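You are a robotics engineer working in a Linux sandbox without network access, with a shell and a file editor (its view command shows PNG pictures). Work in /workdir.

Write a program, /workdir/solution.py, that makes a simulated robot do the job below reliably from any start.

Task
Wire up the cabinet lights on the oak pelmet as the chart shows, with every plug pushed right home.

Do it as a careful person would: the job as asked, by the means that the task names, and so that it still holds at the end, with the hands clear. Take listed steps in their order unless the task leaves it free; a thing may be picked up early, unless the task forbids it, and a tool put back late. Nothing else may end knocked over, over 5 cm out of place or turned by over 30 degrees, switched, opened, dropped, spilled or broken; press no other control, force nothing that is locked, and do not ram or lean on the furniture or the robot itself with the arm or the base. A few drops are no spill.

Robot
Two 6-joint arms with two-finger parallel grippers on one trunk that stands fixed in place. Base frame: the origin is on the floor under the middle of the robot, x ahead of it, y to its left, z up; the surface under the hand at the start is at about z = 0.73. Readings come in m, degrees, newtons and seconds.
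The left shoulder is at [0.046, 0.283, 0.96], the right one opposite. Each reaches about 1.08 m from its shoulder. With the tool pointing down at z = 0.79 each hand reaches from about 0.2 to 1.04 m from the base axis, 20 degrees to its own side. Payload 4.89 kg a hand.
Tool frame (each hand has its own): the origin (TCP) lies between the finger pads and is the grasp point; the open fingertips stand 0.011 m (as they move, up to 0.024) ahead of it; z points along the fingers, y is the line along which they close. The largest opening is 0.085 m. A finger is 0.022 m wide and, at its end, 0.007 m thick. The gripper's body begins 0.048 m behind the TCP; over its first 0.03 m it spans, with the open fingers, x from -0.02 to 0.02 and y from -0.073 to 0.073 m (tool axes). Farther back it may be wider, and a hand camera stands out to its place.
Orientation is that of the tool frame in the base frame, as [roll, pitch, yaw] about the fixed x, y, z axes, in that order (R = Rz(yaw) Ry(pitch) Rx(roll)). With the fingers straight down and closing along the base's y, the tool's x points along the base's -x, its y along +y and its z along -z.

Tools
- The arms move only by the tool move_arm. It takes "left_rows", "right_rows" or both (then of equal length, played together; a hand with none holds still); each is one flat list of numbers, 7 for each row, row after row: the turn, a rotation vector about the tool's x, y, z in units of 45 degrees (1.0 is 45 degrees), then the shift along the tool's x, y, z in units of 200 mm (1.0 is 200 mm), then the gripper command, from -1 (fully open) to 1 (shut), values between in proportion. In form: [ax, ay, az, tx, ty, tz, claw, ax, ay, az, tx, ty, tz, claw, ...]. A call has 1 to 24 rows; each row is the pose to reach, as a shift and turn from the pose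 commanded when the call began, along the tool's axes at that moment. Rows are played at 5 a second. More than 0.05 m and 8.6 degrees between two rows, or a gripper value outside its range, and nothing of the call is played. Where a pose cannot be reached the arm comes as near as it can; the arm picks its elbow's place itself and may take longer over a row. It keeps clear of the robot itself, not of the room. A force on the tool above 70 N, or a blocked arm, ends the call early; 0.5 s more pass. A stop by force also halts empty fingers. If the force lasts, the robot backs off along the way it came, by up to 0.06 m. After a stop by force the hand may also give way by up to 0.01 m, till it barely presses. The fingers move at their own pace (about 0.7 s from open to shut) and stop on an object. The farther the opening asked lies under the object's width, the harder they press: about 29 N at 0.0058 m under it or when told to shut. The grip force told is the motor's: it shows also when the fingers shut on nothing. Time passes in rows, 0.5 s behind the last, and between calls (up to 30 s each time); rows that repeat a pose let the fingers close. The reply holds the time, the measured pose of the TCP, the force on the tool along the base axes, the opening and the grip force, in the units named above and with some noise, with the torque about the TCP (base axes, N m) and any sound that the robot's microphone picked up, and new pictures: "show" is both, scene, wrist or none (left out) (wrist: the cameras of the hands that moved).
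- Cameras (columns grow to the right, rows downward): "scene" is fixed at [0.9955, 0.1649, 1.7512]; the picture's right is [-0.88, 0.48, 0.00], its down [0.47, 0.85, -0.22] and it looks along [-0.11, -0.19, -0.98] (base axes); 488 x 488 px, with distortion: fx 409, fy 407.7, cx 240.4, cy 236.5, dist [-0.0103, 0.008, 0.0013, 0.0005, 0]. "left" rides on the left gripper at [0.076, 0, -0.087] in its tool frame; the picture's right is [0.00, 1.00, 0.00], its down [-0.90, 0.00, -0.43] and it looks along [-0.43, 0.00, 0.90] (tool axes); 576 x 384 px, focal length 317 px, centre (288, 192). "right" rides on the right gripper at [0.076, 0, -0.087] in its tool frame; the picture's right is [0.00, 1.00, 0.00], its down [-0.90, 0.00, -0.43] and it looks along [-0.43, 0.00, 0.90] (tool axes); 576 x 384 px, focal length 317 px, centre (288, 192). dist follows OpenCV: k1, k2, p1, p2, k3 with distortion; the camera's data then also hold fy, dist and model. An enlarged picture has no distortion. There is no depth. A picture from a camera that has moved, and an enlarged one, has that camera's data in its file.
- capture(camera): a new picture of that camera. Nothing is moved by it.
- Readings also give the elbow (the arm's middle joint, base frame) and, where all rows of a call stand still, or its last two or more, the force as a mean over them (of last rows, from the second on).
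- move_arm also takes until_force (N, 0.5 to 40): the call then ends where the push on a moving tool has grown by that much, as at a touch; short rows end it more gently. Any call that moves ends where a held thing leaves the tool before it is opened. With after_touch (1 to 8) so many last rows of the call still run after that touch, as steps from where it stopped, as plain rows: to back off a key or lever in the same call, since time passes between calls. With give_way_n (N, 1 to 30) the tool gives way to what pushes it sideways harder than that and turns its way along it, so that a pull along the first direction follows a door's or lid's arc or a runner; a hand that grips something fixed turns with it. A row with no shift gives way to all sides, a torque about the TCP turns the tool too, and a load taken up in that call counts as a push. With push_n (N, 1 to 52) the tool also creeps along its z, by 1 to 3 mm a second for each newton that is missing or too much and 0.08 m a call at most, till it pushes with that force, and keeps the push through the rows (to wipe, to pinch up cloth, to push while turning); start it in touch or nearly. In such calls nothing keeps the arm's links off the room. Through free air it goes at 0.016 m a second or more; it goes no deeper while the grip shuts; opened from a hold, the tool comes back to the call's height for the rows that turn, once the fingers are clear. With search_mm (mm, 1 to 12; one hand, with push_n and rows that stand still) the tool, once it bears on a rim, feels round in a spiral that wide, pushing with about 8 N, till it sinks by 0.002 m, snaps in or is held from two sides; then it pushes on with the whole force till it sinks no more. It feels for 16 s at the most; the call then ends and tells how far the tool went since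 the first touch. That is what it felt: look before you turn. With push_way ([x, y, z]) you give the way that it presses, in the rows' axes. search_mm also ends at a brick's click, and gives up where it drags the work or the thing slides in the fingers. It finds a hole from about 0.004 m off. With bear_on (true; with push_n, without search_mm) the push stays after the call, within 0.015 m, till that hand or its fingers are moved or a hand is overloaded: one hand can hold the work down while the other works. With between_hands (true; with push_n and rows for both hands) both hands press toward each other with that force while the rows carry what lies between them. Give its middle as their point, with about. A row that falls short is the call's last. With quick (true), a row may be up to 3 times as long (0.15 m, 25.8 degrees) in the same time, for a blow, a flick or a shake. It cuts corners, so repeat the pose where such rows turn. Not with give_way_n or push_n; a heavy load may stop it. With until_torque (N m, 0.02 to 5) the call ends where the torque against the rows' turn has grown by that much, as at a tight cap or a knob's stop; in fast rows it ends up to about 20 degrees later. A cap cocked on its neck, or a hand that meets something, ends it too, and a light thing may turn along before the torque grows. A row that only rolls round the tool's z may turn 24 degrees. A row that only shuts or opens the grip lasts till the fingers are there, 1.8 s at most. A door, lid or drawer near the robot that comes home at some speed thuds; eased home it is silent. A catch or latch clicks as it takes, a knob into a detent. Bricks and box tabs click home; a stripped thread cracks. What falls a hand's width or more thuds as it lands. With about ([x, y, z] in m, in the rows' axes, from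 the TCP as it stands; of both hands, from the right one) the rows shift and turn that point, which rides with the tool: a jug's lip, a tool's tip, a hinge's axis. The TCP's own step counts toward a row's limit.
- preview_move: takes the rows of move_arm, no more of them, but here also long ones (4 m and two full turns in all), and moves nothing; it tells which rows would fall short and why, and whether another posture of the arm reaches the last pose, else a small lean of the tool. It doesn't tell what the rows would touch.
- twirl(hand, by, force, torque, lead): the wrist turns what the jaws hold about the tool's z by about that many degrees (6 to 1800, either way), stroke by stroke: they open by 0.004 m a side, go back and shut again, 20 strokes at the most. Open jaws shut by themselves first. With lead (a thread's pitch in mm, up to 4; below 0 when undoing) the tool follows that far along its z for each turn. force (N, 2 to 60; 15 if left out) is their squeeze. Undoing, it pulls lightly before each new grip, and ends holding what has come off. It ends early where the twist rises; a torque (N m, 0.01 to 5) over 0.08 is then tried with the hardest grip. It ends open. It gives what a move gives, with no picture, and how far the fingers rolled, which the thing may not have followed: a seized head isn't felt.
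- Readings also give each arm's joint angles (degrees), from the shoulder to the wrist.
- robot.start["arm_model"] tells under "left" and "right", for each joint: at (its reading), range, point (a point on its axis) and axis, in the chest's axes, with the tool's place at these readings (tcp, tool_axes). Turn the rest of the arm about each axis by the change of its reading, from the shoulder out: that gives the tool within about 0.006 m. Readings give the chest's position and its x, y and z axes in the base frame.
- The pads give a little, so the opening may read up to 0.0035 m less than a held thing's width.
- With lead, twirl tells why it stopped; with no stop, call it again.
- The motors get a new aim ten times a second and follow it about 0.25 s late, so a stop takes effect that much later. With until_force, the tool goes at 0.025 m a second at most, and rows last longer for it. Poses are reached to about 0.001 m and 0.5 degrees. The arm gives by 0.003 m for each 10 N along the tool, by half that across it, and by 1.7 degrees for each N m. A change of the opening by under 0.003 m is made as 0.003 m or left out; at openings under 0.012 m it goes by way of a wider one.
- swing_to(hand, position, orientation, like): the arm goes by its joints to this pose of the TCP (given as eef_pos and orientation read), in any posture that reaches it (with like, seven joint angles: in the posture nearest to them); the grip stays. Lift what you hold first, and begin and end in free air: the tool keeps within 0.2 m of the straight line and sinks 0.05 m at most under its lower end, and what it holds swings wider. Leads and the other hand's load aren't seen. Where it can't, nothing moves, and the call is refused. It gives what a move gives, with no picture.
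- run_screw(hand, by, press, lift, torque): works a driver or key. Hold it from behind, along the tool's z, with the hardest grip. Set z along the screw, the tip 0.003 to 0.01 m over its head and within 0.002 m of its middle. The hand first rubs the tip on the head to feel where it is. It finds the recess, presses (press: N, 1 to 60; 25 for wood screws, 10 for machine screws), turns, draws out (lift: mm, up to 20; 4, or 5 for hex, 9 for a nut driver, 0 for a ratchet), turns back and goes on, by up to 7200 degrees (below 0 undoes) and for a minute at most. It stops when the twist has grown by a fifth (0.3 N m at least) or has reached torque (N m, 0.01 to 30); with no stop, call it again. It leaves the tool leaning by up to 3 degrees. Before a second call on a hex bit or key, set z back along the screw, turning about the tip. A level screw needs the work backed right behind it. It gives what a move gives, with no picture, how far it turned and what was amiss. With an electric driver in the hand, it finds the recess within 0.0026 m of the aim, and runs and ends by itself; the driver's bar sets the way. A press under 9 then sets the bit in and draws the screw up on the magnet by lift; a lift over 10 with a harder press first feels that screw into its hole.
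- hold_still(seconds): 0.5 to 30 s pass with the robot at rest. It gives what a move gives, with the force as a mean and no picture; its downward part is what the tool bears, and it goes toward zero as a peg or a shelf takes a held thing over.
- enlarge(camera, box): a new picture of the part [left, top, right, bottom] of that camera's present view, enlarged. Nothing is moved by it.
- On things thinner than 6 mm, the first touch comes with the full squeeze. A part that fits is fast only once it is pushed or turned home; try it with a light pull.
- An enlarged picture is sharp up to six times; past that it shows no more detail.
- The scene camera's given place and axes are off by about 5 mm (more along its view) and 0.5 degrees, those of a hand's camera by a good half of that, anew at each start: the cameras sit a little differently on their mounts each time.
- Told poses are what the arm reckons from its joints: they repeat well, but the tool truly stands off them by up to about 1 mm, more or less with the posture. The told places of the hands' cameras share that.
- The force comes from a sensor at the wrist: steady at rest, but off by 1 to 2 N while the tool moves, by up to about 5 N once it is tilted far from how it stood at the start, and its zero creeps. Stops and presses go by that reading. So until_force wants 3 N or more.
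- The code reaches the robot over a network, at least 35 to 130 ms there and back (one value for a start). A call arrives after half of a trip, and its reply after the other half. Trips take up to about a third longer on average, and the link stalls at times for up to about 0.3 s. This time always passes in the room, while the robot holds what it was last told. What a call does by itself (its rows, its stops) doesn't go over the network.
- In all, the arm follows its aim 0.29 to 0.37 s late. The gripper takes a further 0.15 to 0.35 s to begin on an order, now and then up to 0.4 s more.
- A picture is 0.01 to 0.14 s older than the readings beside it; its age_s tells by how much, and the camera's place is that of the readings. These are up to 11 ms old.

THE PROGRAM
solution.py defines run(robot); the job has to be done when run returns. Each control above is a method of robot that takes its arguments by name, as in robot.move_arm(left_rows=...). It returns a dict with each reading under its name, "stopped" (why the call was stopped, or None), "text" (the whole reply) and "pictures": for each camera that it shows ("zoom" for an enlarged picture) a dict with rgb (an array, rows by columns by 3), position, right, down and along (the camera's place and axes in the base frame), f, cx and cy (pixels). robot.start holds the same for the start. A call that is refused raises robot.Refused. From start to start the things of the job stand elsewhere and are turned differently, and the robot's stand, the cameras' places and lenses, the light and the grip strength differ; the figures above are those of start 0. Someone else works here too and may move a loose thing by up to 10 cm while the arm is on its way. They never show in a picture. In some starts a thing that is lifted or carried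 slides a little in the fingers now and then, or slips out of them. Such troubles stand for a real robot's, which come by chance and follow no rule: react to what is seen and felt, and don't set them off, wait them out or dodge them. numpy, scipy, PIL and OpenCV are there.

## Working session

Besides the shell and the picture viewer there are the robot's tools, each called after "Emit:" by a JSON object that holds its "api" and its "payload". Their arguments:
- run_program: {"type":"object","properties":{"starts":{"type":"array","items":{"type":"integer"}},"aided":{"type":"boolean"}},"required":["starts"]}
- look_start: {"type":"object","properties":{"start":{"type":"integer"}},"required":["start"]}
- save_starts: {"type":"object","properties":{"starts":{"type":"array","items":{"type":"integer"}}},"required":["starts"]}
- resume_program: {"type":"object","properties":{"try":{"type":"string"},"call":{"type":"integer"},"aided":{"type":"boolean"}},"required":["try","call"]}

Start 0 reads:
time: 0.0
left_eef_pos: [0.5869, 0.2327, 0.9926]
left_orientation: [180.0, 0.0, 179.9]
left_force: [0.0, 0.0, 0.0]
left_wrist_torque: [0.0, 0.0, 0.0]
left_opening: 0.0851
left_finger_force: 0.1
left_joint angles: [5.7, 10.5, 0.0, 100.8, 111.4, 90.0, 5.6]
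left_elbow: [0.137, 0.4049, 1.3779]
right_eef_pos: [0.6483, -0.2524, 1.0385]
right_orientation: [-179.9, 0.1, 179.9]
right_force: [0.0, 0.0, 0.0]
right_wrist_torque: [0.0, 0.0, 0.0]
right_opening: 0.0851
right_finger_force: 0.0
right_joint angles: [3.3, 15.7, 0.0, 87.4, 103.2, 90.1, 3.4]
right_elbow: [0.1739, -0.406, 1.3691]
chest position: [-0.0, -0.0001, 0.9599]
chest axes: [[1.0, -0.0002, 0.0], [0.0002, 1.0, 0.0], [0.0, 0.0, 1.0]]
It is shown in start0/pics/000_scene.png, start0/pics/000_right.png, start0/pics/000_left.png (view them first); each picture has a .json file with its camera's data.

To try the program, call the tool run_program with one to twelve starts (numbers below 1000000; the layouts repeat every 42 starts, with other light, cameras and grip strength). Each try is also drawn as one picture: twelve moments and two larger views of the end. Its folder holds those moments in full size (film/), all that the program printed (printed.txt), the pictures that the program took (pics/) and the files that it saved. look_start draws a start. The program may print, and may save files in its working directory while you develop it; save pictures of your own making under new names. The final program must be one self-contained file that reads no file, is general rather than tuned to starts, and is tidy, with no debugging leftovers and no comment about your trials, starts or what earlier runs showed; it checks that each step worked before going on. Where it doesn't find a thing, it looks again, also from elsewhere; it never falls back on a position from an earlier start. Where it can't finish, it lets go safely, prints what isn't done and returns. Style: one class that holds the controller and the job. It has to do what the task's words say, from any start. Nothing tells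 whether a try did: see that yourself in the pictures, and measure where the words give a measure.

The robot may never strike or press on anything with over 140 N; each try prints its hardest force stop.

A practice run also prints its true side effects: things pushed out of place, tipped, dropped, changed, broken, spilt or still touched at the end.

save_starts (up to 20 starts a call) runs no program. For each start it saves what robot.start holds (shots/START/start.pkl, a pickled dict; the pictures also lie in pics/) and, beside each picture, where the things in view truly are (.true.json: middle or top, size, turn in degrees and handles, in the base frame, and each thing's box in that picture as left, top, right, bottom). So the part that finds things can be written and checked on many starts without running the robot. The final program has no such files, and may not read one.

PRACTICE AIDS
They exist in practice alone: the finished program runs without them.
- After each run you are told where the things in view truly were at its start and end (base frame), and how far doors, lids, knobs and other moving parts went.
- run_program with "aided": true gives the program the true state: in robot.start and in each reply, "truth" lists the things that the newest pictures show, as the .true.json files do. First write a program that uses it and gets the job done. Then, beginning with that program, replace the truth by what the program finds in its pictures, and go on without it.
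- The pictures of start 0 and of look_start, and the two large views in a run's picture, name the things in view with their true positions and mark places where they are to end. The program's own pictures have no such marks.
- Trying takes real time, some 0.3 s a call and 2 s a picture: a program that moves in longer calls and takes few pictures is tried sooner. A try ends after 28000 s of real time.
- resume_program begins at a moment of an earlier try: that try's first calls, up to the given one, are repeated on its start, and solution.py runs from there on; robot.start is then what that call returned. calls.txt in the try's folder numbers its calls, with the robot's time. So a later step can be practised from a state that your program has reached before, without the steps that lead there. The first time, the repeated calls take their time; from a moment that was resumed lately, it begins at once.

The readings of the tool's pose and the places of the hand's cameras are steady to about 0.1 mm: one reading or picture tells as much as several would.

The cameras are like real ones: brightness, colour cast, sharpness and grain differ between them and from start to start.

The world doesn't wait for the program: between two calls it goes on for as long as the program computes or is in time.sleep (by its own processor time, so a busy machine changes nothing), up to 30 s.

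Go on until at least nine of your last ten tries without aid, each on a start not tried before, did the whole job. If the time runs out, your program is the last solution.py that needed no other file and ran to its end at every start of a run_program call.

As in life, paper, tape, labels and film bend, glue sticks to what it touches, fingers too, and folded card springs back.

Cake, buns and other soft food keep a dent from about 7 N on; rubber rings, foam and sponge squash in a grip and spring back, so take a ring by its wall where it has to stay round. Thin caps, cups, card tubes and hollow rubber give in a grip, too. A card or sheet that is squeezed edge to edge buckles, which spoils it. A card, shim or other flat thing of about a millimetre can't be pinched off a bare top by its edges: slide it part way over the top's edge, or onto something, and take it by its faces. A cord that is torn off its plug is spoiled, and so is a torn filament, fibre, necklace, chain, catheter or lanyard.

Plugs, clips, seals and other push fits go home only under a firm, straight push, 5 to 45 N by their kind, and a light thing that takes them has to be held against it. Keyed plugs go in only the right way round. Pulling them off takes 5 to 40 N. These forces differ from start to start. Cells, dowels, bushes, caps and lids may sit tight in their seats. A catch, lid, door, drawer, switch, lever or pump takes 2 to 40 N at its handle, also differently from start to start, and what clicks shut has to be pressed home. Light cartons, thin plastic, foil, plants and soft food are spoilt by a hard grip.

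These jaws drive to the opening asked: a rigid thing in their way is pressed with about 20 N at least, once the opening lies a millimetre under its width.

```bash
cd /workdir; ls -laR . | head -50; cat start0/pics/*.json
```

```text
.:
total 16
drwxr-xr-x  4 agent agent 4096 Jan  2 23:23 .
drwxr-xr-x 22 root  root  4096 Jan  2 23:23 ..
drwxr-xr-x  2 agent agent 4096 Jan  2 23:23 pics
drwxr-xr-x  3 agent agent 4096 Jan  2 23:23 start0

./pics:
total 8
drwxr-xr-x 2 agent agent 4096 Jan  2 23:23 .
drwxr-xr-x 4 agent agent 4096 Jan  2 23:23 ..

./start0:
total 12
drwxr-xr-x 3 agent agent 4096 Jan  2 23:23 .
drwxr-xr-x 4 agent agent 4096 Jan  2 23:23 ..
drwxr-xr-x 2 agent agent 4096 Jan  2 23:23 pics

./start0/pics:
total 1040
drwxr-xr-x 2 agent agent   4096 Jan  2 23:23 .
drwxr-xr-x 3 agent agent   4096 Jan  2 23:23 ..
-rw-r--r-- 1 agent agent    196 Jan  1  1970 000_left.json
-rw-r--r-- 1 agent agent 303331 Jan  1  1970 000_left.png
-rw-r--r-- 1 agent agent    198 Jan  1  1970 000_right.json
-rw-r--r-- 1 agent agent 355311 Jan  1  1970 000_right.png
-rw-r--r-- 1 agent agent    275 Jan  1  1970 000_scene.json
-rw-r--r-- 1 agent agent 377695 Jan  1  1970 000_scene.png
{"position": [0.5087, 0.2322, 1.0806], "right": [0.0012, 1.0, 0.0003], "down": [0.9034, -0.0011, 0.4288], "along": [0.4288, -0.0003, -0.9034], "f": 316.6, "cx": 288.0, "cy": 192.0, "age_s": 0.022}{"position": [0.5706, -0.2521, 1.1254], "right": [0.0018, 1.0, -0.0004], "down": [0.9026, -0.0014, 0.4304], "along": [0.4304, -0.0012, -0.9026], "f": 316.6, "cx": 288.0, "cy": 192.0, "age_s": 0.036}{"position": [0.9955, 0.1649, 1.7512], "right": [-0.8758, 0.4826, 0.0], "down": [0.4707, 0.8542, -0.2207], "along": [-0.1065, -0.1933, -0.9753], "f": 409.0, "cx": 240.4, "cy": 236.5, "fy": 407.7, "dist": [-0.0103, 0.008, 0.0013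, 0.0005, 0], "model": "radial", "age_s": 0.016}
```

View /workdir/start0/pics/000_scene.png

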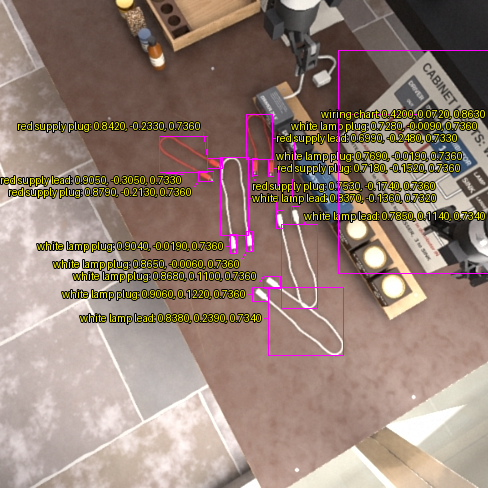

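View /workdir/start0/pics/000_right.png

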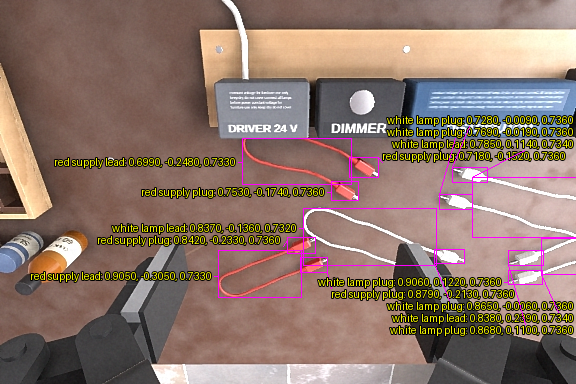

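View /workdir/start0/pics/000_left.png

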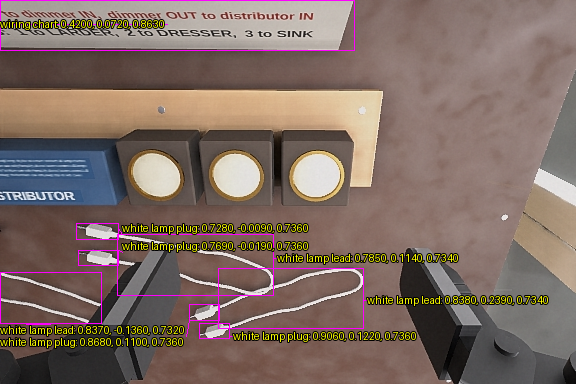

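Emit:
{"api": "save_starts", "payload": {"starts": [0,1,2,3,4,5,6,7,8,9,10,11,12,13,14,15,16,17,18,19]}}

```text
shots/0: start.pkl, pics/000_scene.true.json, pics/000_right.true.json, pics/000_left.true.json
shots/1: start.pkl, pics/000_scene.true.json, pics/000_right.true.json, pics/000_left.true.json
shots/2: start.pkl, pics/000_scene.true.json, pics/000_right.true.json, pics/000_left.true.json
shots/3: start.pkl, pics/000_scene.true.json, pics/000_right.true.json, pics/000_left.true.json
shots/4: start.pkl, pics/000_scene.true.json, pics/000_right.true.json, pics/000_left.true.json
shots/5: start.pkl, pics/000_scene.true.json, pics/000_right.true.json, pics/000_left.true.json
shots/6: start.pkl, pics/000_scene.true.json, pics/000_right.true.json, pics/000_left.true.json
shots/7: start.pkl, pics/000_scene.true.json, pics/000_right.true.json, pics/000_left.true.json
shots/8: start.pkl, pics/000_scene.true.json, pics/000_right.true.json, pics/000_left.true.json
shots/9: start.pkl, pics/000_scene.true.json, pics/000_right.true.json, pics/000_left.true.json
shots/10: start.pkl, pics/000_scene.true.json, pics/000_right.true.json, pics/000_left.true.json
shots/11: start.pkl, pics/000_scene.true.json, pics/000_right.true.json, pics/000_left.true.json
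shots/12: start.pkl, pics/000_scene.true.json, pics/000_right.true.json, pics/000_left.true.json
shots/13: start.pkl, pics/000_scene.true.json, pics/000_right.true.json, pics/000_left.true.json
shots/14: start.pkl, pics/000_scene.true.json, pics/000_right.true.json, pics/000_left.true.json
shots/15: start.pkl, pics/000_scene.true.json, pics/000_right.true.json, pics/000_left.true.json
shots/16: start.pkl, pics/000_scene.true.json, pics/000_right.true.json, pics/000_left.true.json
shots/17: start.pkl, pics/000_scene.true.json, pics/000_right.true.json, pics/000_left.true.json
shots/18: start.pkl, pics/000_scene.true.json, pics/000_right.true.json, pics/000_left.true.json
shots/19: start.pkl, pics/000_scene.true.json, pics/000_right.true.json, pics/000_left.true.json
```

```bash
cd /workdir; ls -R shots | head -30; cat shots/0/pics/*scene.true.json; nproc; free -g; python3 -c "import cv2,scipy,sys;print(cv2.__version__,scipy.__version__,sys.version)"; pip list 2>/dev/null; fc-list | head
```

```text
shots:
0
1
10
11
12
13
14
15
16
17
18
19
2
3
4
5
6
7
8
9

shots/0:
pics
start.pkl

shots/0/pics:
000_left.json
000_left.png
000_left.true.json
{"time_s": 0.0, "things": [{"name": "red supply lead", "centre": [0.905, -0.305, 0.733], "corners": [[0.945, -0.349, 0.732], [0.889, -0.231, 0.736], [0.852, -0.251, 0.736], [0.916, -0.364, 0.732]], "top_z": 0.736, "box": [159, 136, 207, 172]}, {"name": "red supply plug", "centre": [0.879, -0.213, 0.736], "size": [0.012, 0.012, 0.046], "yaw": 126.0, "tilt": 90, "foot_top_z": [0.73, 0.742], "box": [198, 171, 213, 181]}, {"name": "red supply plug", "centre": [0.842, -0.233, 0.736], "size": [0.012, 0.012, 0.046], "yaw": 105.0, "tilt": 90, "foot_top_z": [0.73, 0.742], "box": [207, 158, 222, 168]}, {"name": "red supply lead", "centre": [0.699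, -0.248, 0.733], "corners": [[0.742, -0.192, 0.736], [0.707, -0.169, 0.736], [0.667, -0.296, 0.732], [0.697, -0.309, 0.732]], "top_z": 0.736, "box": [246, 114, 272, 159]}, {"name": "red supply plug", "centre": [0.753, -0.174, 0.736], "size": [0.012, 0.012, 0.046], "yaw": 74.0, "tilt": 90, "foot_top_z": [0.73, 0.742], "box": [252, 158, 257, 175]}, {"name": "red supply plug", "centre": [0.718, -0.152, 0.736], "size": [0.012, 0.012, 0.046], "yaw": -77.0, "tilt": 90, "foot_top_z": [0.73, 0.742], "box": [268, 159, 273, 176]}, {"name": "white lamp lead", "centre": [0.837, -0.136, 0.732], "corners": [[0.897, -0.041, 0.736], [0.857, -0.027, 0.736], [0.786, -0.218, 0.732], [0.818, -0.226, 0.732]], "top_z": 0.736, "box": [220, 157, 248, 235]}, {"name": "white lamp plug", "centre": [0.904, -0.019, 0.736], "size": [0.012, 0.012, 0.05], "yaw": 68.0, "tilt": 90, "foot_top_z": [0.73, 0.742], "box": [230, 234, 236, 253]}, {"name": "white lamp plug", "centre": [0.865, -0.006, 0.736], "size": [0.012, 0.012, 0.05], "yaw": 72.0, "tilt": 90, "foot_top_z": [0.73, 0.742], "box": [246, 231, 252, 251]}, {"name": "white lamp lead", "centre": [0.838, 0.239, 0.734], "corners": [[0.898, 0.143, 0.736], [0.819, 0.336, 0.732], [0.793, 0.323, 0.732], [0.859, 0.131, 0.736]], "top_z": 0.738, "box": [268, 287, 343, 355]}, {"name": "white lamp plug", "centre": [0.906, 0.122, 0.736], "size": [0.012, 0.012, 0.05], "yaw": 149.0, "tilt": 90, "foot_top_z": [0.73, 0.742], "box": [252, 287, 268, 301]}, {"name": "white lamp plug", "centre": [0.868, 0.11, 0.736], "size": [0.012, 0.012, 0.05], "yaw": -68.0, "tilt": 90, "foot_top_z": [0.73, 0.742], "box": [263, 276, 280, 288]}, {"name": "white lamp lead", "centre": [0.785, 0.114, 0.734], "corners": [[0.829, 0.2, 0.736], [0.797, 0.207, 0.732], [0.734, 0.013, 0.736], [0.775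, 0.003, 0.736]], "top_z": 0.738, "box": [281, 224, 317, 308]}, {"name": "white lamp plug", "centre": [0.769, -0.019, 0.736], "size": [0.012, 0.012, 0.05], "yaw": -28.0, "tilt": 90, "foot_top_z": [0.73, 0.742], "box": [276, 210, 283, 228]}, {"name": "white lamp plug", "centre": [0.728, -0.009, 0.736], "size": [0.012, 0.012, 0.05], "yaw": 2.0, "tilt": 90, "foot_top_z": [0.73, 0.742], "box": [291, 206, 299, 224]}, {"name": "wiring chart", "centre": [0.42, 0.072, 0.863], "size": [0.42, 0.193, 0.265], "yaw": 90.0, "tilt": 0, "foot_top_z": [0.73, 0.995], "box": [338, 50, 494, 273]}]}2
               total        used        free      shared  buff/cache   available
Mem:               3           0           3           0           0           3
Swap:              0           0           0
4.12.0 1.16.1 3.13.15 (main, Aug  5 2026, 12:25:43) [GCC 15.3.0]bash: fc-list: command not found
```

Emit:
{"api": "save_starts", "payload": {"starts": [20,21,22,23,24,25,26,27,28,29,30,31]}}

```text
shots/20: start.pkl, pics/000_scene.true.json, pics/000_right.true.json, pics/000_left.true.json
shots/21: start.pkl, pics/000_scene.true.json, pics/000_right.true.json, pics/000_left.true.json
shots/22: start.pkl, pics/000_scene.true.json, pics/000_right.true.json, pics/000_left.true.json
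shots/23: start.pkl, pics/000_scene.true.json, pics/000_right.true.json, pics/000_left.true.json
shots/24: start.pkl, pics/000_scene.true.json, pics/000_right.true.json, pics/000_left.true.json
shots/25: start.pkl, pics/000_scene.true.json, pics/000_right.true.json, pics/000_left.true.json
shots/26: start.pkl, pics/000_scene.true.json, pics/000_right.true.json, pics/000_left.true.json
shots/27: start.pkl, pics/000_scene.true.json, pics/000_right.true.json, pics/000_left.true.json
shots/28: start.pkl, pics/000_scene.true.json, pics/000_right.true.json, pics/000_left.true.json
shots/29: start.pkl, pics/000_scene.true.json, pics/000_right.true.json, pics/000_left.true.json
shots/30: start.pkl, pics/000_scene.true.json, pics/000_right.true.json, pics/000_left.true.json
shots/31: start.pkl, pics/000_scene.true.json, pics/000_right.true.json, pics/000_left.true.json
```

View /workdir/v/a.png

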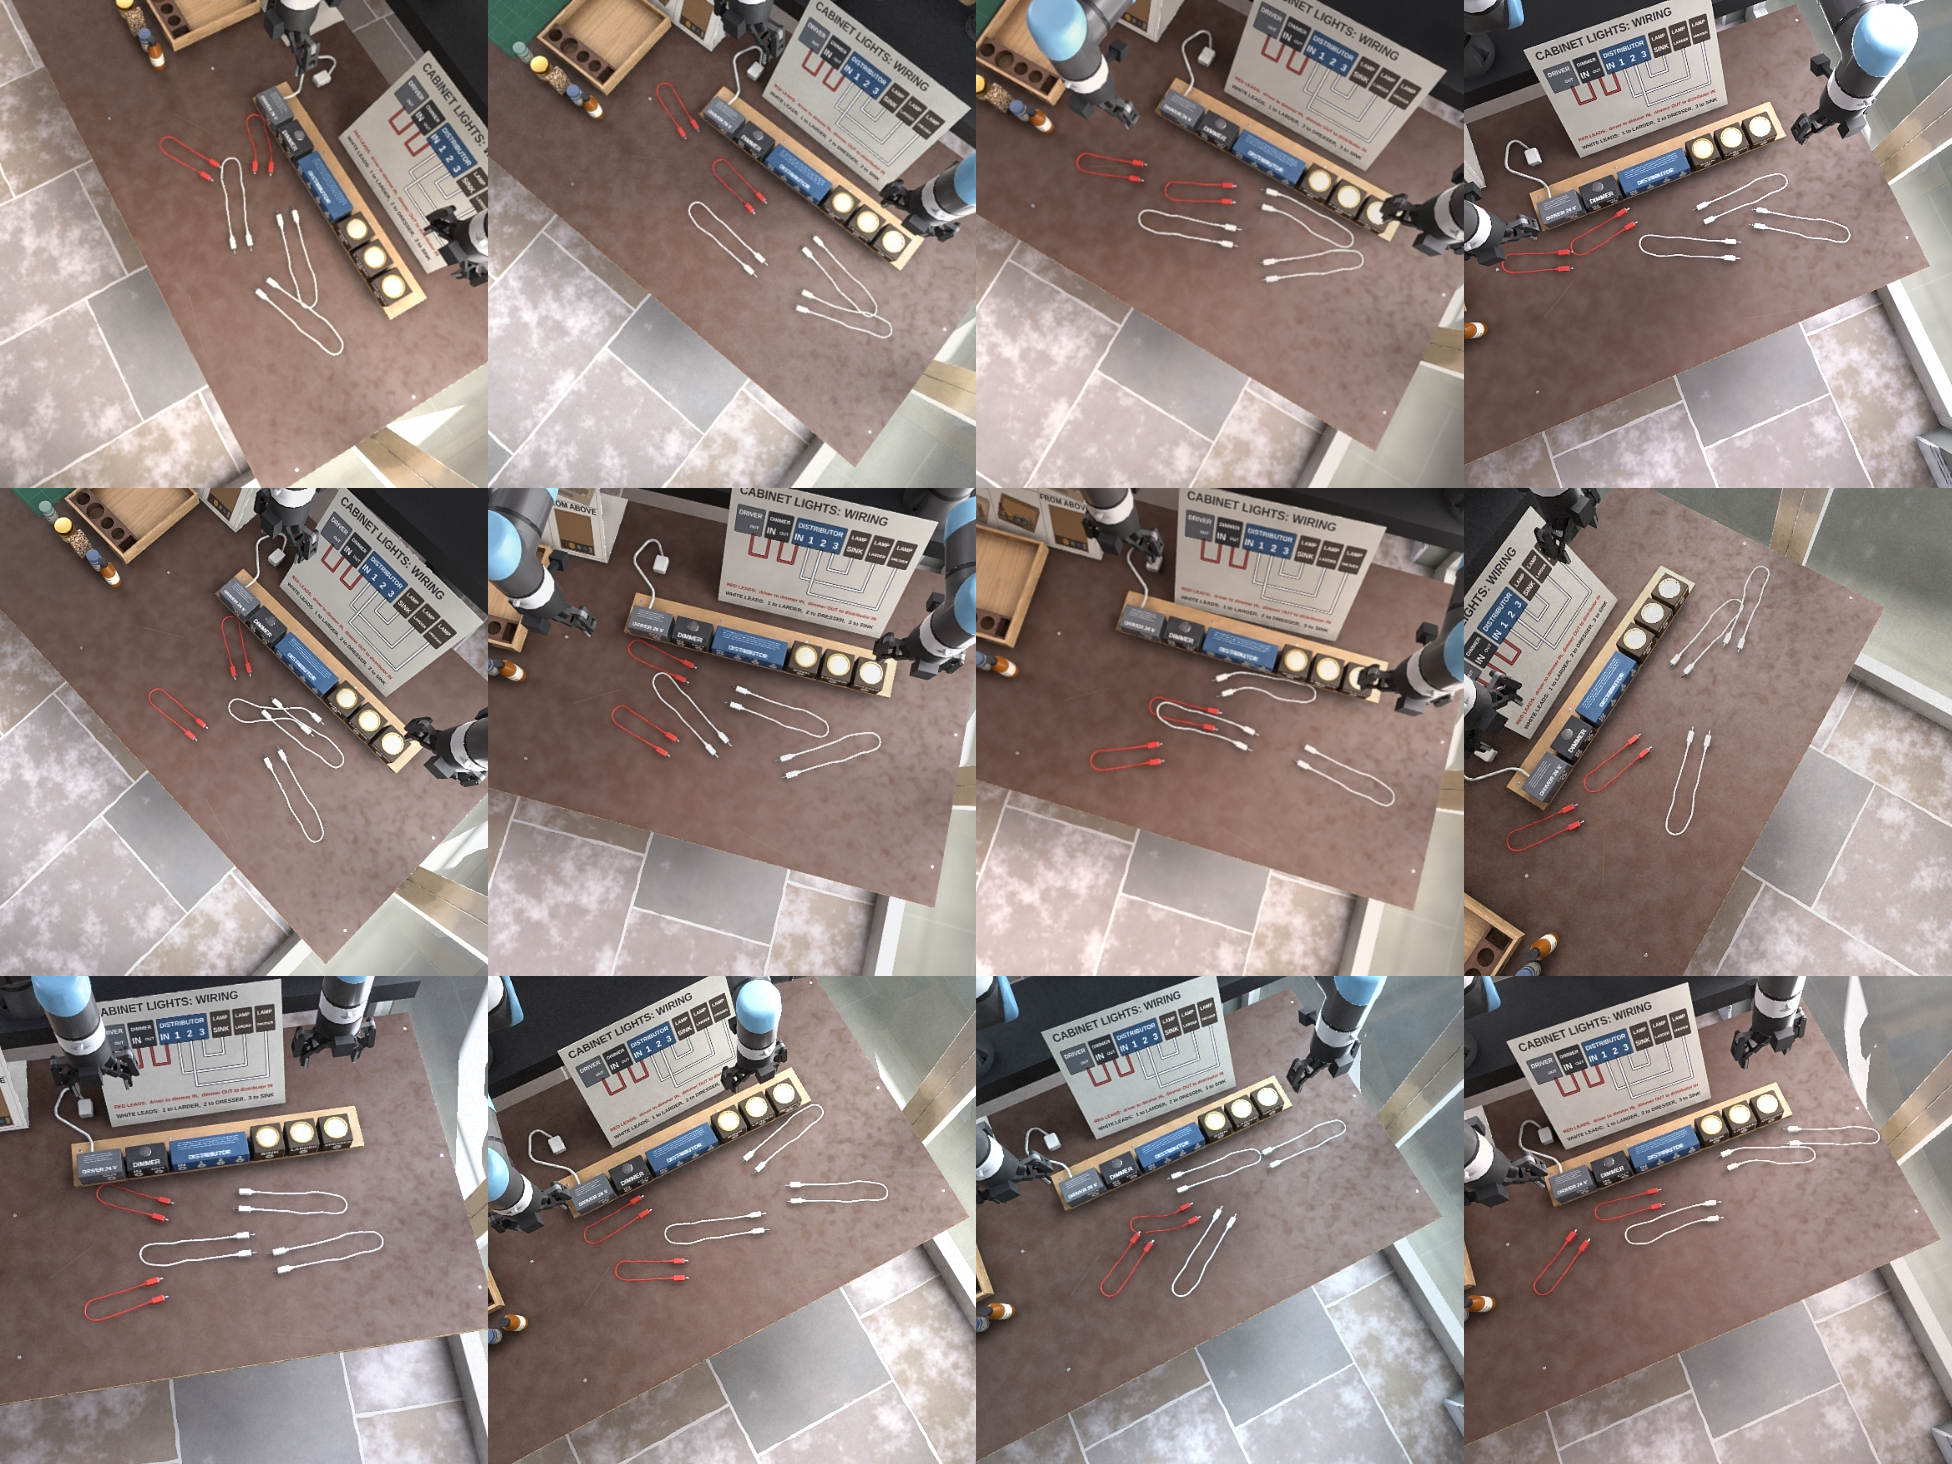

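View /workdir/v/b.png

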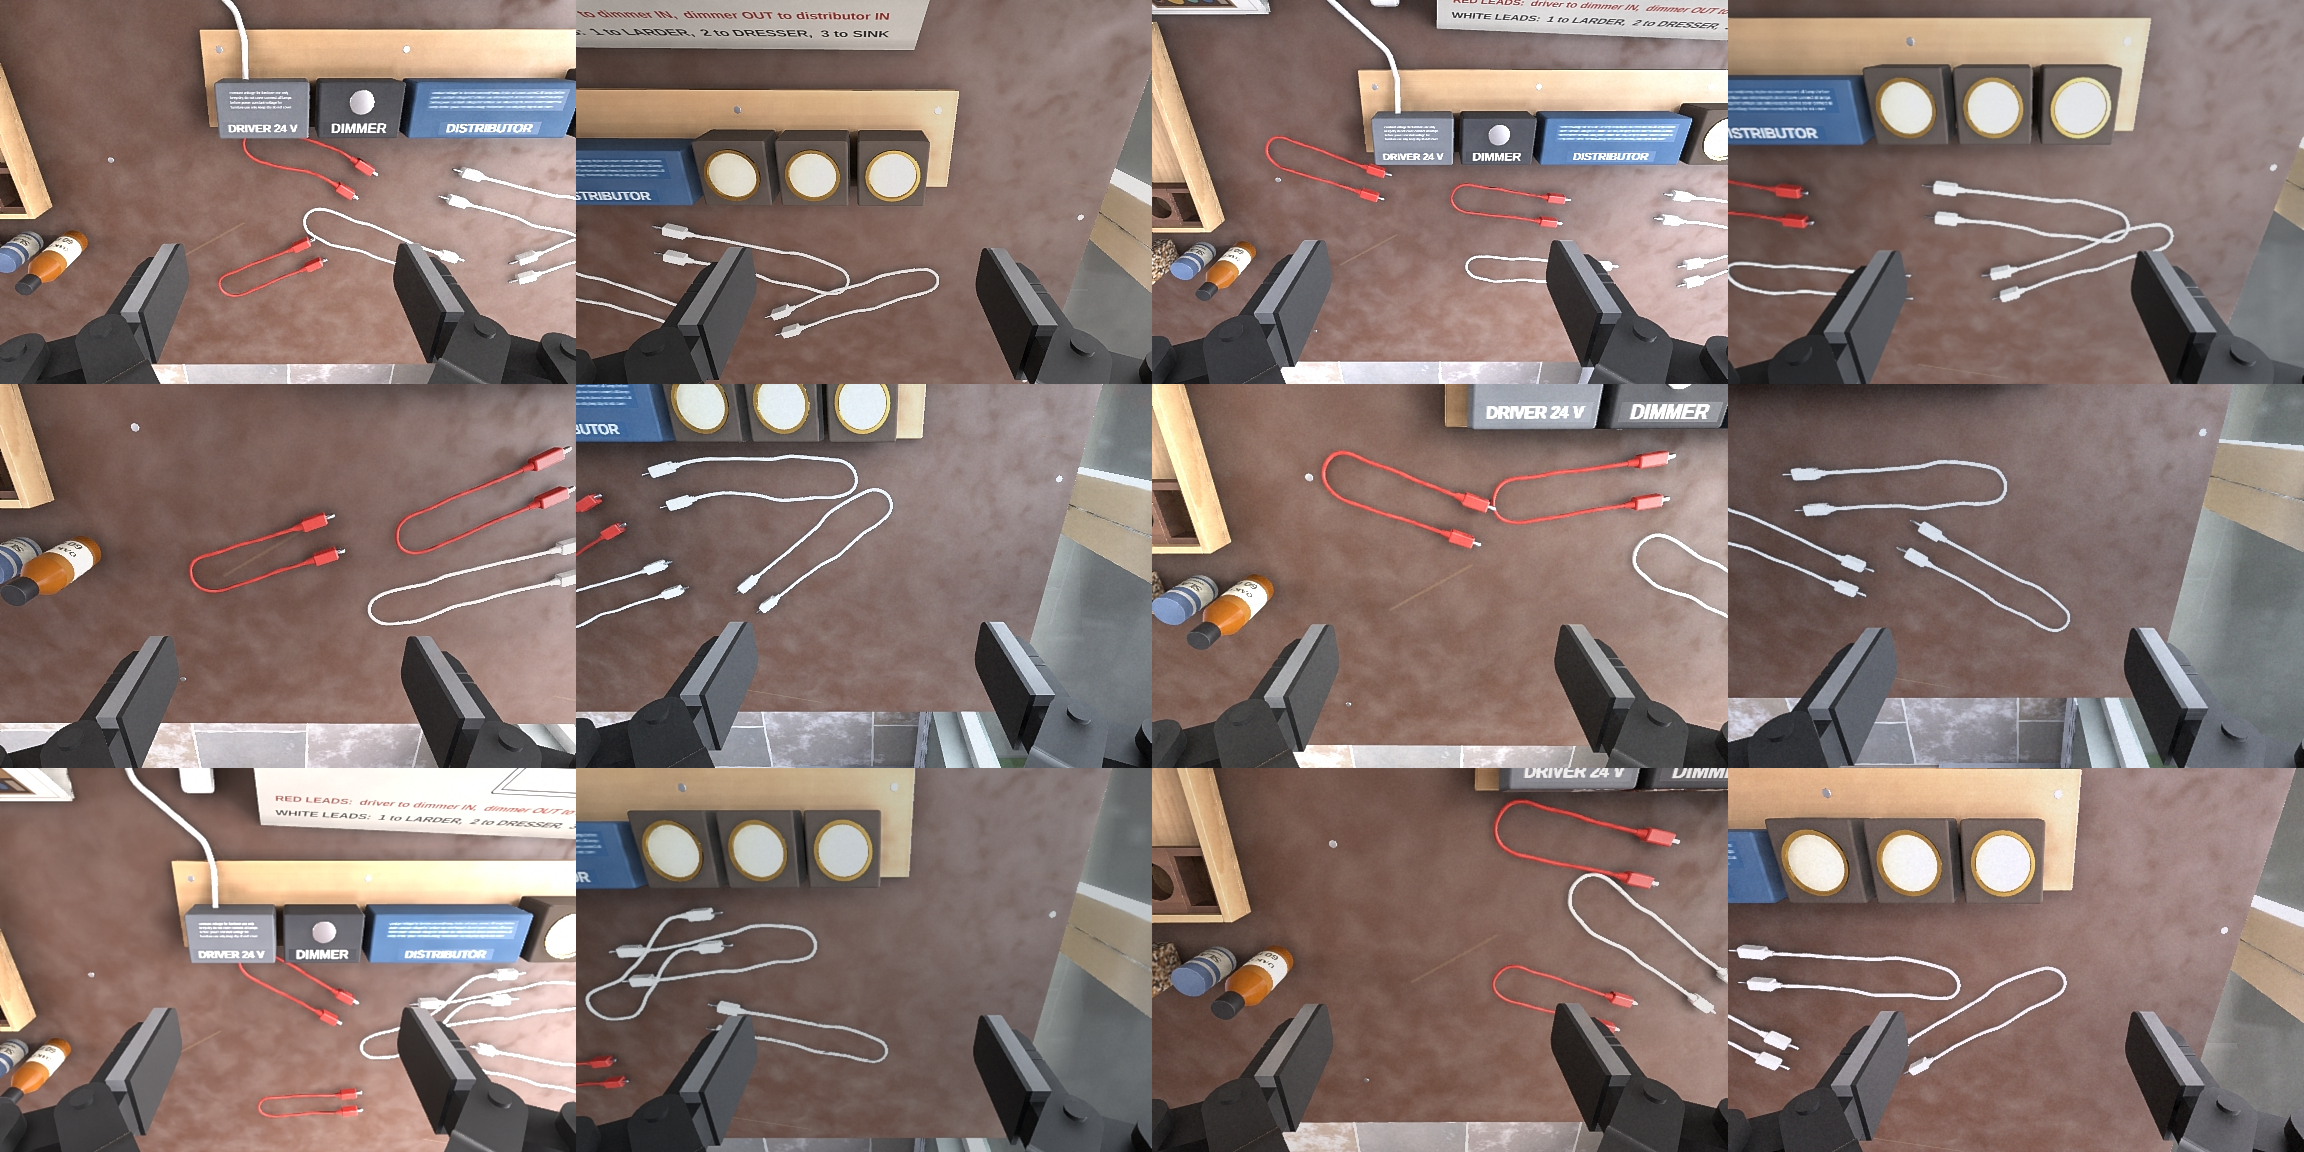

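```bash
cd /workdir; cat > a1.py <<'E'
from mont import *
import json
def proj(p,P):
    d=P-p['position']; x=d@p['right']; y=d@p['down']; z=d@p['along']
    x=x/z;y=y/z
    if 'dist' in p:
        k1,k2,p1,p2,k3=p['dist']; r=x*x+y*y; s=1+k1*r+k2*r*r+k3*r**3
        x,y=x*s+2*p1*x*y+p2*(r+2*x*x), y*s+p1*(r+2*y*y)+2*p2*x*y
    return np.stack([p['f']*x+p['cx'],p.get('fy',p['f'])*y+p['cy']],-1)
if __name__=='__main__':
  ims=[]
  for i in range(32):
    s=load(i); T=json.load(open(f'shots/{i}/pics/000_scene.true.json'))['things']
    c=[t for t in T if 'chart' in t['name']]
    pl=np.array([t['centre'] for t in T if 'plug' in t['name']])
    p=s['pictures']['scene']
    print(i,c and (c[0]['centre'],c[0]['yaw'],c[0]['foot_top_z']),len(pl),pl.min(0),pl.max(0),p['position'].round(2),p['f'],s['pictures']['left']['f'],s['pictures']['right']['f'],'dist' in s['pictures']['left'],s['chest position'][2],set(t['name'] for t in T)-{'red supply lead','red supply plug','white lamp plug','white lamp lead','wiring chart'})
    C=np.array(c[0]['centre']) if c else np.array([.42,.072,.863])
    u,v=np.meshgrid(np.linspace(-.22,.22,240),np.linspace(.17,-.17,186))
    up=np.array([-.193,0,.265]);up/=np.linalg.norm(up)
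    P=C+u[...,None]*np.array([0,1,0])+v[...,None]*up
    q=proj(p,P).astype(np.float32)
    ims.append(cv2.remap(p['rgb'],q[...,0],q[...,1],cv2.INTER_CUBIC))
  mont(ims,8,'v/a.png')
E
python3 a1.py
```

```text
0 ([0.42, 0.072, 0.863], 90.0, [0.73, 0.995]) 10 [ 0.718 -0.233  0.736] [0.906 0.122 0.736] [1.   0.16 1.75] 409.0 316.6 316.6 False 0.9599 set()
1 ([0.32, -0.137, 0.863], 88.0, [0.73, 0.995]) 10 [ 0.593 -0.453  0.736] [0.809 0.091 0.736] [ 0.89 -0.06  1.8 ] 408.0 316.6 316.6 False 0.9597 set()
2 [] 10 [ 0.599 -0.314  0.736] [0.79  0.119 0.736] [0.89 0.03 1.79] 427.1 316.6 316.6 False 0.9599 {'oak oil bottle'}
3 [] 10 [ 0.593 -0.382  0.736] [0.808 0.136 0.736] [ 0.91 -0.11  1.8 ] 427.0 316.6 316.6 False 0.96 {'oak oil bottle'}
4 ([0.429, -0.081, 0.863], 88.0, [0.73, 0.995]) 10 [ 0.707 -0.205  0.736] [0.977 0.042 0.736] [0.97 0.03 1.77] 400.8 316.6 316.6 False 0.9599 set()
5 [] 10 [ 0.604 -0.079  0.736] [0.831 0.239 0.736] [0.9  0.11 1.79] 437.6 316.6 316.6 False 0.96 {'oak oil bottle'}
6 ([0.4, -0.023, 0.863], 92.0, [0.73, 0.995]) 10 [ 0.659 -0.172  0.736] [0.905 0.196 0.736] [0.9  0.01 1.78] 427.2 316.6 316.6 False 0.96 set()
7 ([0.426, 0.025, 0.863], 93.0, [0.73, 0.995]) 10 [ 0.709 -0.291  0.736] [0.903 0.291 0.736] [ 1.   -0.15  1.76] 436.5 316.6 316.6 False 0.96 set()
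8 ([0.324, -0.043, 0.863], 90.0, [0.73, 0.995]) 10 [ 0.629 -0.195  0.736] [0.853 0.088 0.736] [ 1.15 -0.05  2.06] 618.4 316.6 316.6 False 0.9601 set()
9 ([0.335, 0.021, 0.863], 92.0, [0.73, 0.995]) 10 [ 0.591 -0.193  0.736] [0.818 0.178 0.736] [ 1.   -0.14  2.11] 561.9 316.6 316.6 False 0.9599 set()
10 [] 10 [ 0.604 -0.218  0.736] [0.782 0.199 0.736] [ 0.98 -0.12  1.75] 404.3 316.6 316.6 False 0.9602 {'oak oil bottle'}
11 [] 10 [ 0.597 -0.284  0.736] [0.75  0.36  0.736] [ 0.98 -0.05  1.76] 410.2 316.6 316.6 False 0.96 {'oak oil bottle'}
12 [] 10 [ 0.638 -0.358  0.736] [0.824 0.193 0.736] [ 1.01 -0.3   1.75] 473.0 316.6 316.6 False 0.9599 {'oak oil bottle'}
13 ([0.334, 0.01, 0.863], 89.0, [0.73, 0.995]) 10 [ 0.602 -0.341  0.736] [0.817 0.173 0.736] [1.   0.1  1.75] 433.9 316.6 316.6 False 0.9601 set()
14 [] 10 [ 0.679 -0.175  0.736] [0.894 0.233 0.736] [ 1.13 -0.66  1.36] 511.1 316.6 316.6 False 0.96 {'oak oil bottle'}
15 [] 10 [ 0.598 -0.205  0.736] [0.822 0.091 0.736] [ 0.85 -0.13  1.77] 392.9 316.6 316.6 False 0.9599 {'oak oil bottle'}
16 ([0.318, -0.038, 0.863], 91.0, [0.73, 0.995]) 10 [ 0.627 -0.168  0.736] [0.844 0.134 0.736] [1.   0.04 1.74] 421.8 316.6 316.6 False 0.9599 set()
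17 [] 10 [ 0.5   -0.204  0.736] [0.697 0.316 0.736] [-0.13  1.01  1.08] 659.2 316.6 316.6 False 0.9601 {'oak oil bottle'}
18 ([0.325, -0.135, 0.863], 92.0, [0.73, 0.995]) 10 [ 0.619 -0.431  0.736] [0.78  0.137 0.736] [0.88 0.01 1.78] 371.5 316.6 316.6 False 0.9598 set()
19 ([0.339, -0.091, 0.863], 89.0, [0.73, 0.995]) 10 [ 0.597 -0.29   0.736] [0.842 0.111 0.736] [1.05 0.18 2.06] 613.0 316.6 316.6 False 0.96 set()
20 ([0.415, -0.017, 0.863], 91.0, [0.73, 0.995]) 10 [ 0.699 -0.225  0.736] [0.933 0.15  0.736] [ 1.01 -0.02  1.77] 423.4 316.6 316.6 False 0.96 set()
21 ([0.43, 0.15, 0.863], 88.0, [0.73, 0.995]) 10 [ 0.716 -0.161  0.736] [0.888 0.214 0.737] [1.02 0.01 1.77] 425.7 316.6 316.6 False 0.96 set()
22 [] 10 [ 0.601 -0.344  0.736] [0.748 0.2   0.736] [ 0.84 -0.09  1.81] 385.0 316.6 316.6 False 0.9599 {'oak oil bottle'}
23 [] 10 [ 0.607 -0.162  0.736] [0.817 0.398 0.736] [0.92 0.11 1.79] 431.1 316.6 316.6 False 0.9601 {'oak oil bottle'}
24 ([0.436, -0.025, 0.863], 91.0, [0.73, 0.995]) 10 [ 0.702 -0.222  0.736] [0.913 0.181 0.736] [0.98 0.27 1.73] 427.0 316.6 316.6 False 0.9601 set()
25 [] 10 [ 0.64  -0.119  0.736] [0.819 0.296 0.736] [ 0.98 -0.01  1.76] 399.1 316.6 316.6 False 0.96 {'oak oil bottle'}
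26 [] 10 [ 0.605 -0.179  0.736] [0.793 0.273 0.736] [ 0.91 -0.12  1.77] 459.4 316.6 316.6 False 0.9601 {'oak oil bottle'}
27 [] 10 [ 0.626 -0.183  0.736] [0.857 0.155 0.736] [0.94 0.19 1.74] 394.3 316.6 316.6 False 0.96 {'oak oil bottle'}
28 ([0.321, 0.005, 0.863], 91.0, [0.73, 0.995]) 10 [ 0.606 -0.233  0.736] [0.805 0.115 0.736] [0.97 0.14 2.11] 594.9 316.6 316.6 False 0.96 set()
29 ([0.386, 0.005, 0.863], 88.0, [0.73, 0.995]) 10 [ 0.663 -0.151  0.736] [0.865 0.256 0.736] [0.99 0.19 1.78] 366.1 316.6 316.6 False 0.96 set()
30 [] 10 [ 0.595 -0.204  0.736] [0.842 0.151 0.736] [ 0.94 -0.23  1.73] 401.7 316.6 316.6 False 0.96 {'oak oil bottle'}
31 [] 10 [ 0.506 -0.182  0.736] [0.699 0.287 0.736] [ 0.31 -0.    1.75] 443.2 316.6 316.6 False 0.9599 {'oak oil bottle'}
```

View /workdir/v/a.png

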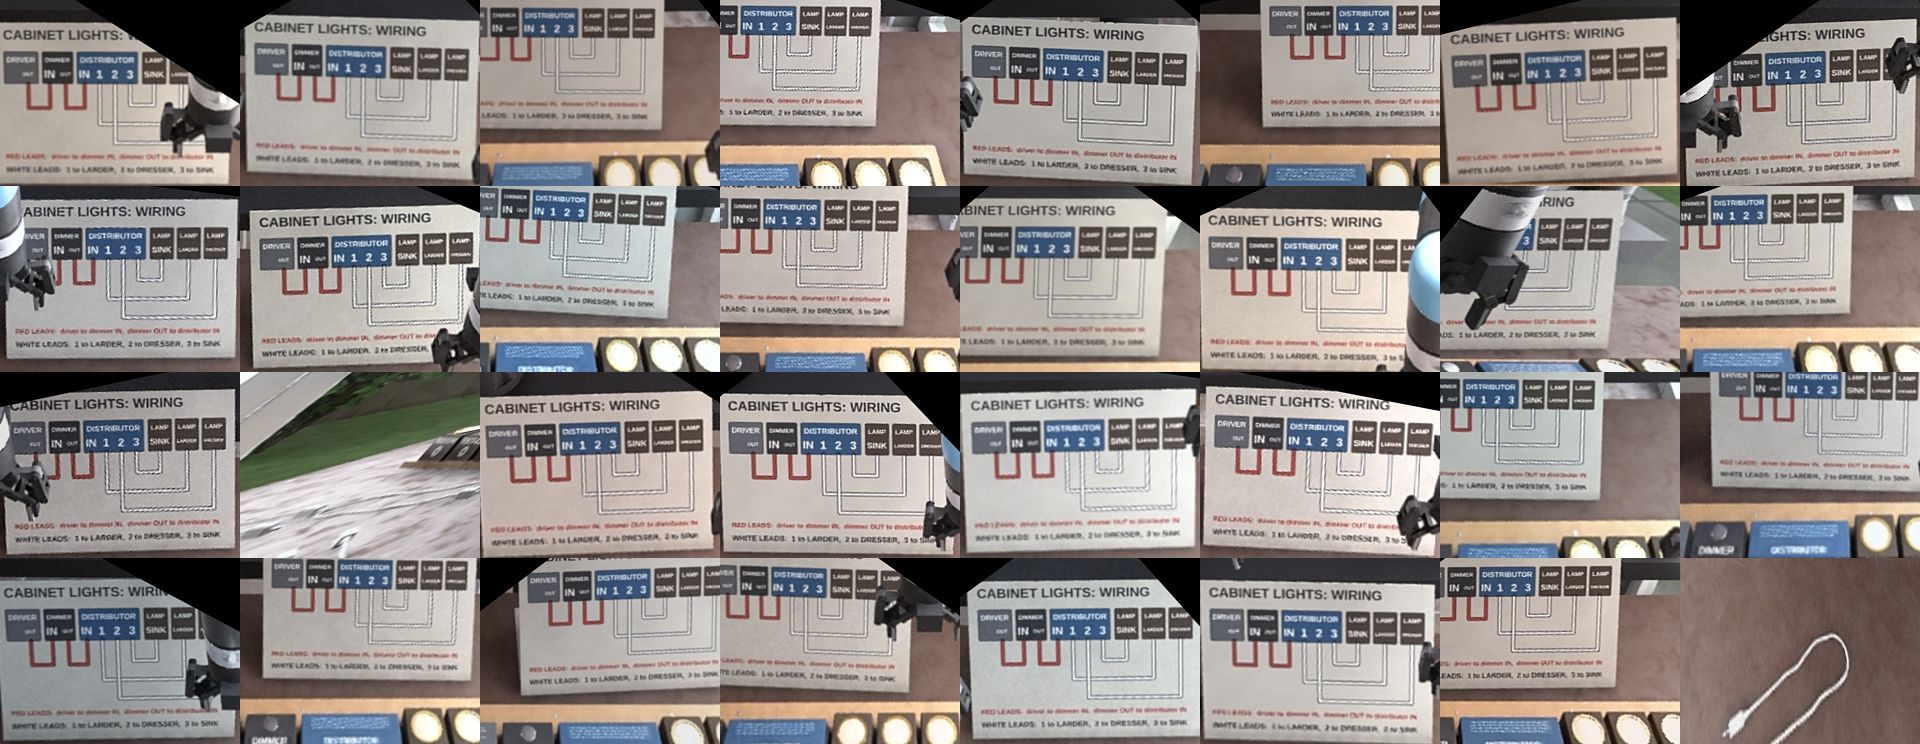

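```bash
cd /workdir; python3 -c "
from mont import *
mont([cv2.resize(load(i)['pictures'][c]['rgb'],None,fx=.8,fy=.8,interpolation=cv2.INTER_AREA) for i in (14,17,31) for c in ('scene','right','left')],3,'v/a.png')
for i in (14,17,31): print(load(i)['text'][:120].replace('\n',' '))
"; cat shots/31/pics/000_scene.true.json | python3 -c "
import json,sys
for t in json.load(sys.stdin)['things']: print(t['name'],t['centre'])"
```

```text
time: 0.0 left_eef_pos: [0.6418, 0.2792, 1.0779] left_orientation: [-180.0, 0.1, -180.0] left_force: [0.0, 0.0, 0.0] lef
time: 0.0 left_eef_pos: [0.5788, 0.2481, 0.9816] left_orientation: [180.0, 0.0, 180.0] left_force: [0.0, 0.0, 0.0] left_
time: 0.0 left_eef_pos: [0.6381, 0.254, 0.98] left_orientation: [180.0, 0.1, -180.0] left_force: [0.0, 0.0, 0.0] left_wr
red supply lead [0.624, 0.357, 0.733]
red supply plug [0.56, 0.287, 0.736]
red supply plug [0.596, 0.266, 0.736]
red supply lead [0.63, 0.22, 0.733]
red supply plug [0.632, 0.123, 0.736]
red supply plug [0.67, 0.139, 0.736]
white lamp lead [0.474, 0.082, 0.732]
white lamp plug [0.506, -0.049, 0.736]
white lamp plug [0.544, -0.033, 0.736]
white lamp lead [0.581, -0.294, 0.732]
white lamp plug [0.507, -0.182, 0.736]
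white lamp plug [0.545, -0.164, 0.736]
white lamp lead [0.652, -0.091, 0.732]
white lamp plug [0.657, 0.044, 0.736]
white lamp plug [0.699, 0.035, 0.736]
oak oil bottle [0.563, 0.573, 0.783]
```

View /workdir/v/a.png

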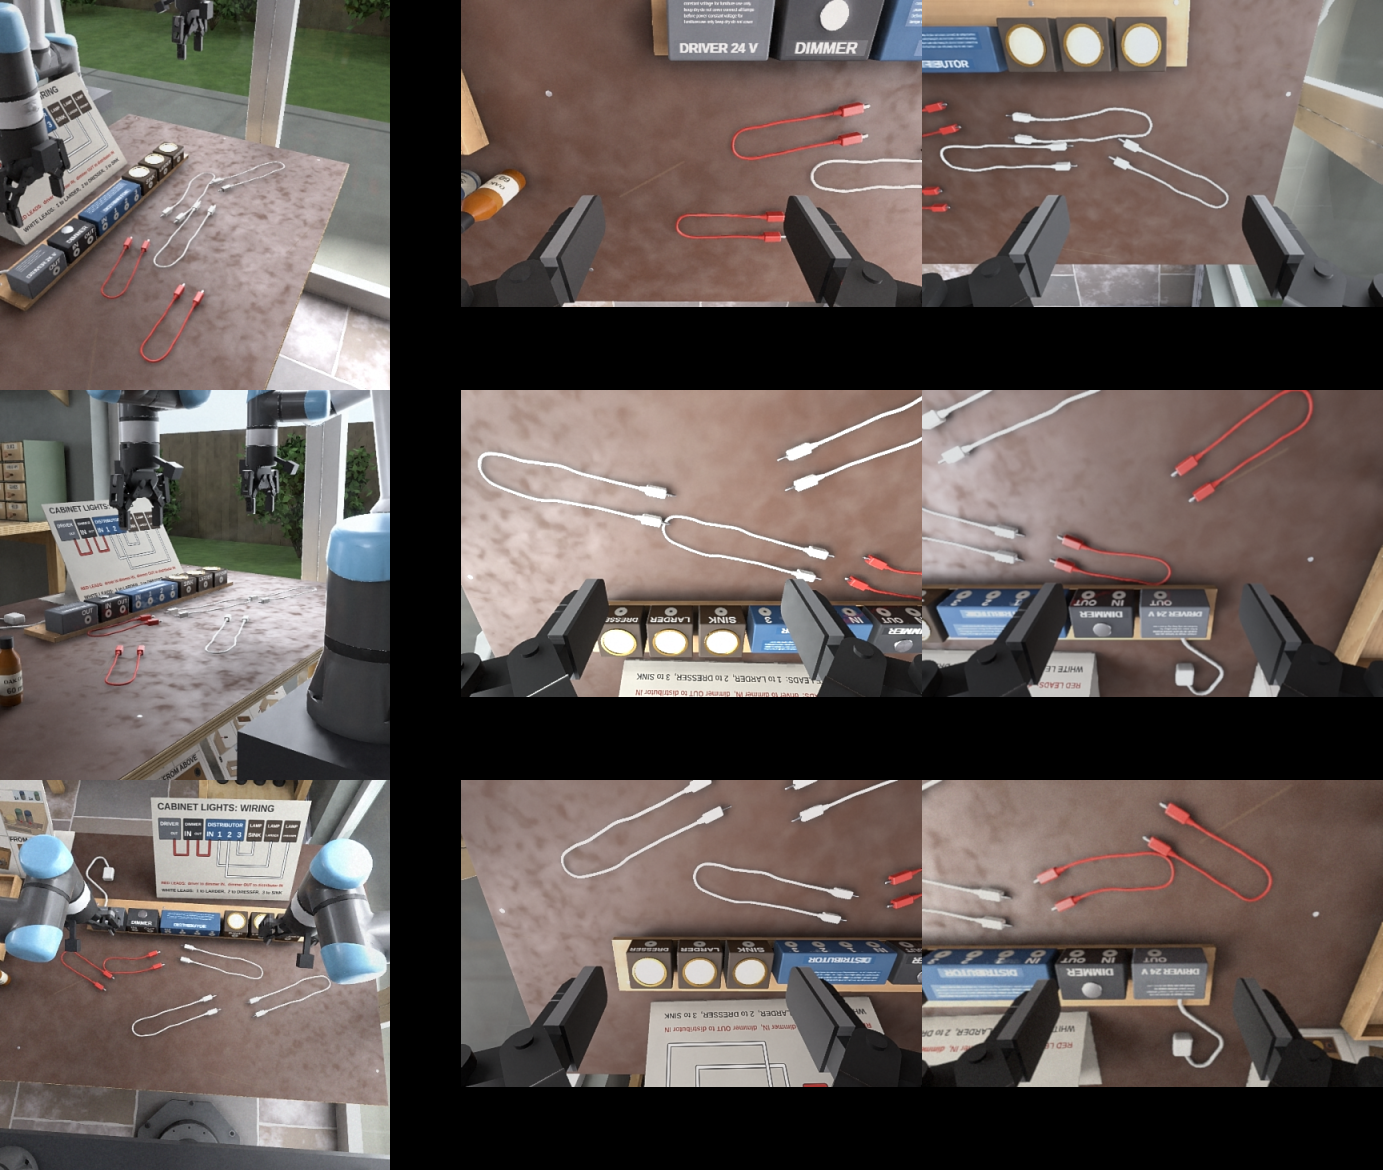

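Emit:
{"api": "save_starts", "payload": {"starts": [32,33,34,35,36,37,38,39,40,41,42,59,73]}}

```text
shots/32: start.pkl, pics/000_scene.true.json, pics/000_right.true.json, pics/000_left.true.json
shots/33: start.pkl, pics/000_scene.true.json, pics/000_right.true.json, pics/000_left.true.json
shots/34: start.pkl, pics/000_scene.true.json, pics/000_right.true.json, pics/000_left.true.json
shots/35: start.pkl, pics/000_scene.true.json, pics/000_right.true.json, pics/000_left.true.json
shots/36: start.pkl, pics/000_scene.true.json, pics/000_right.true.json, pics/000_left.true.json
shots/37: start.pkl, pics/000_scene.true.json, pics/000_right.true.json, pics/000_left.true.json
shots/38: start.pkl, pics/000_scene.true.json, pics/000_right.true.json, pics/000_left.true.json
shots/39: start.pkl, pics/000_scene.true.json, pics/000_right.true.json, pics/000_left.true.json
shots/40: start.pkl, pics/000_scene.true.json, pics/000_right.true.json, pics/000_left.true.json
shots/41: start.pkl, pics/000_scene.true.json, pics/000_right.true.json, pics/000_left.true.json
shots/42: start.pkl, pics/000_scene.true.json, pics/000_right.true.json, pics/000_left.true.json
shots/59: start.pkl, pics/000_scene.true.json, pics/000_right.true.json, pics/000_left.true.json
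shots/73: start.pkl, pics/000_scene.true.json, pics/000_right.true.json, pics/000_left.true.json
```

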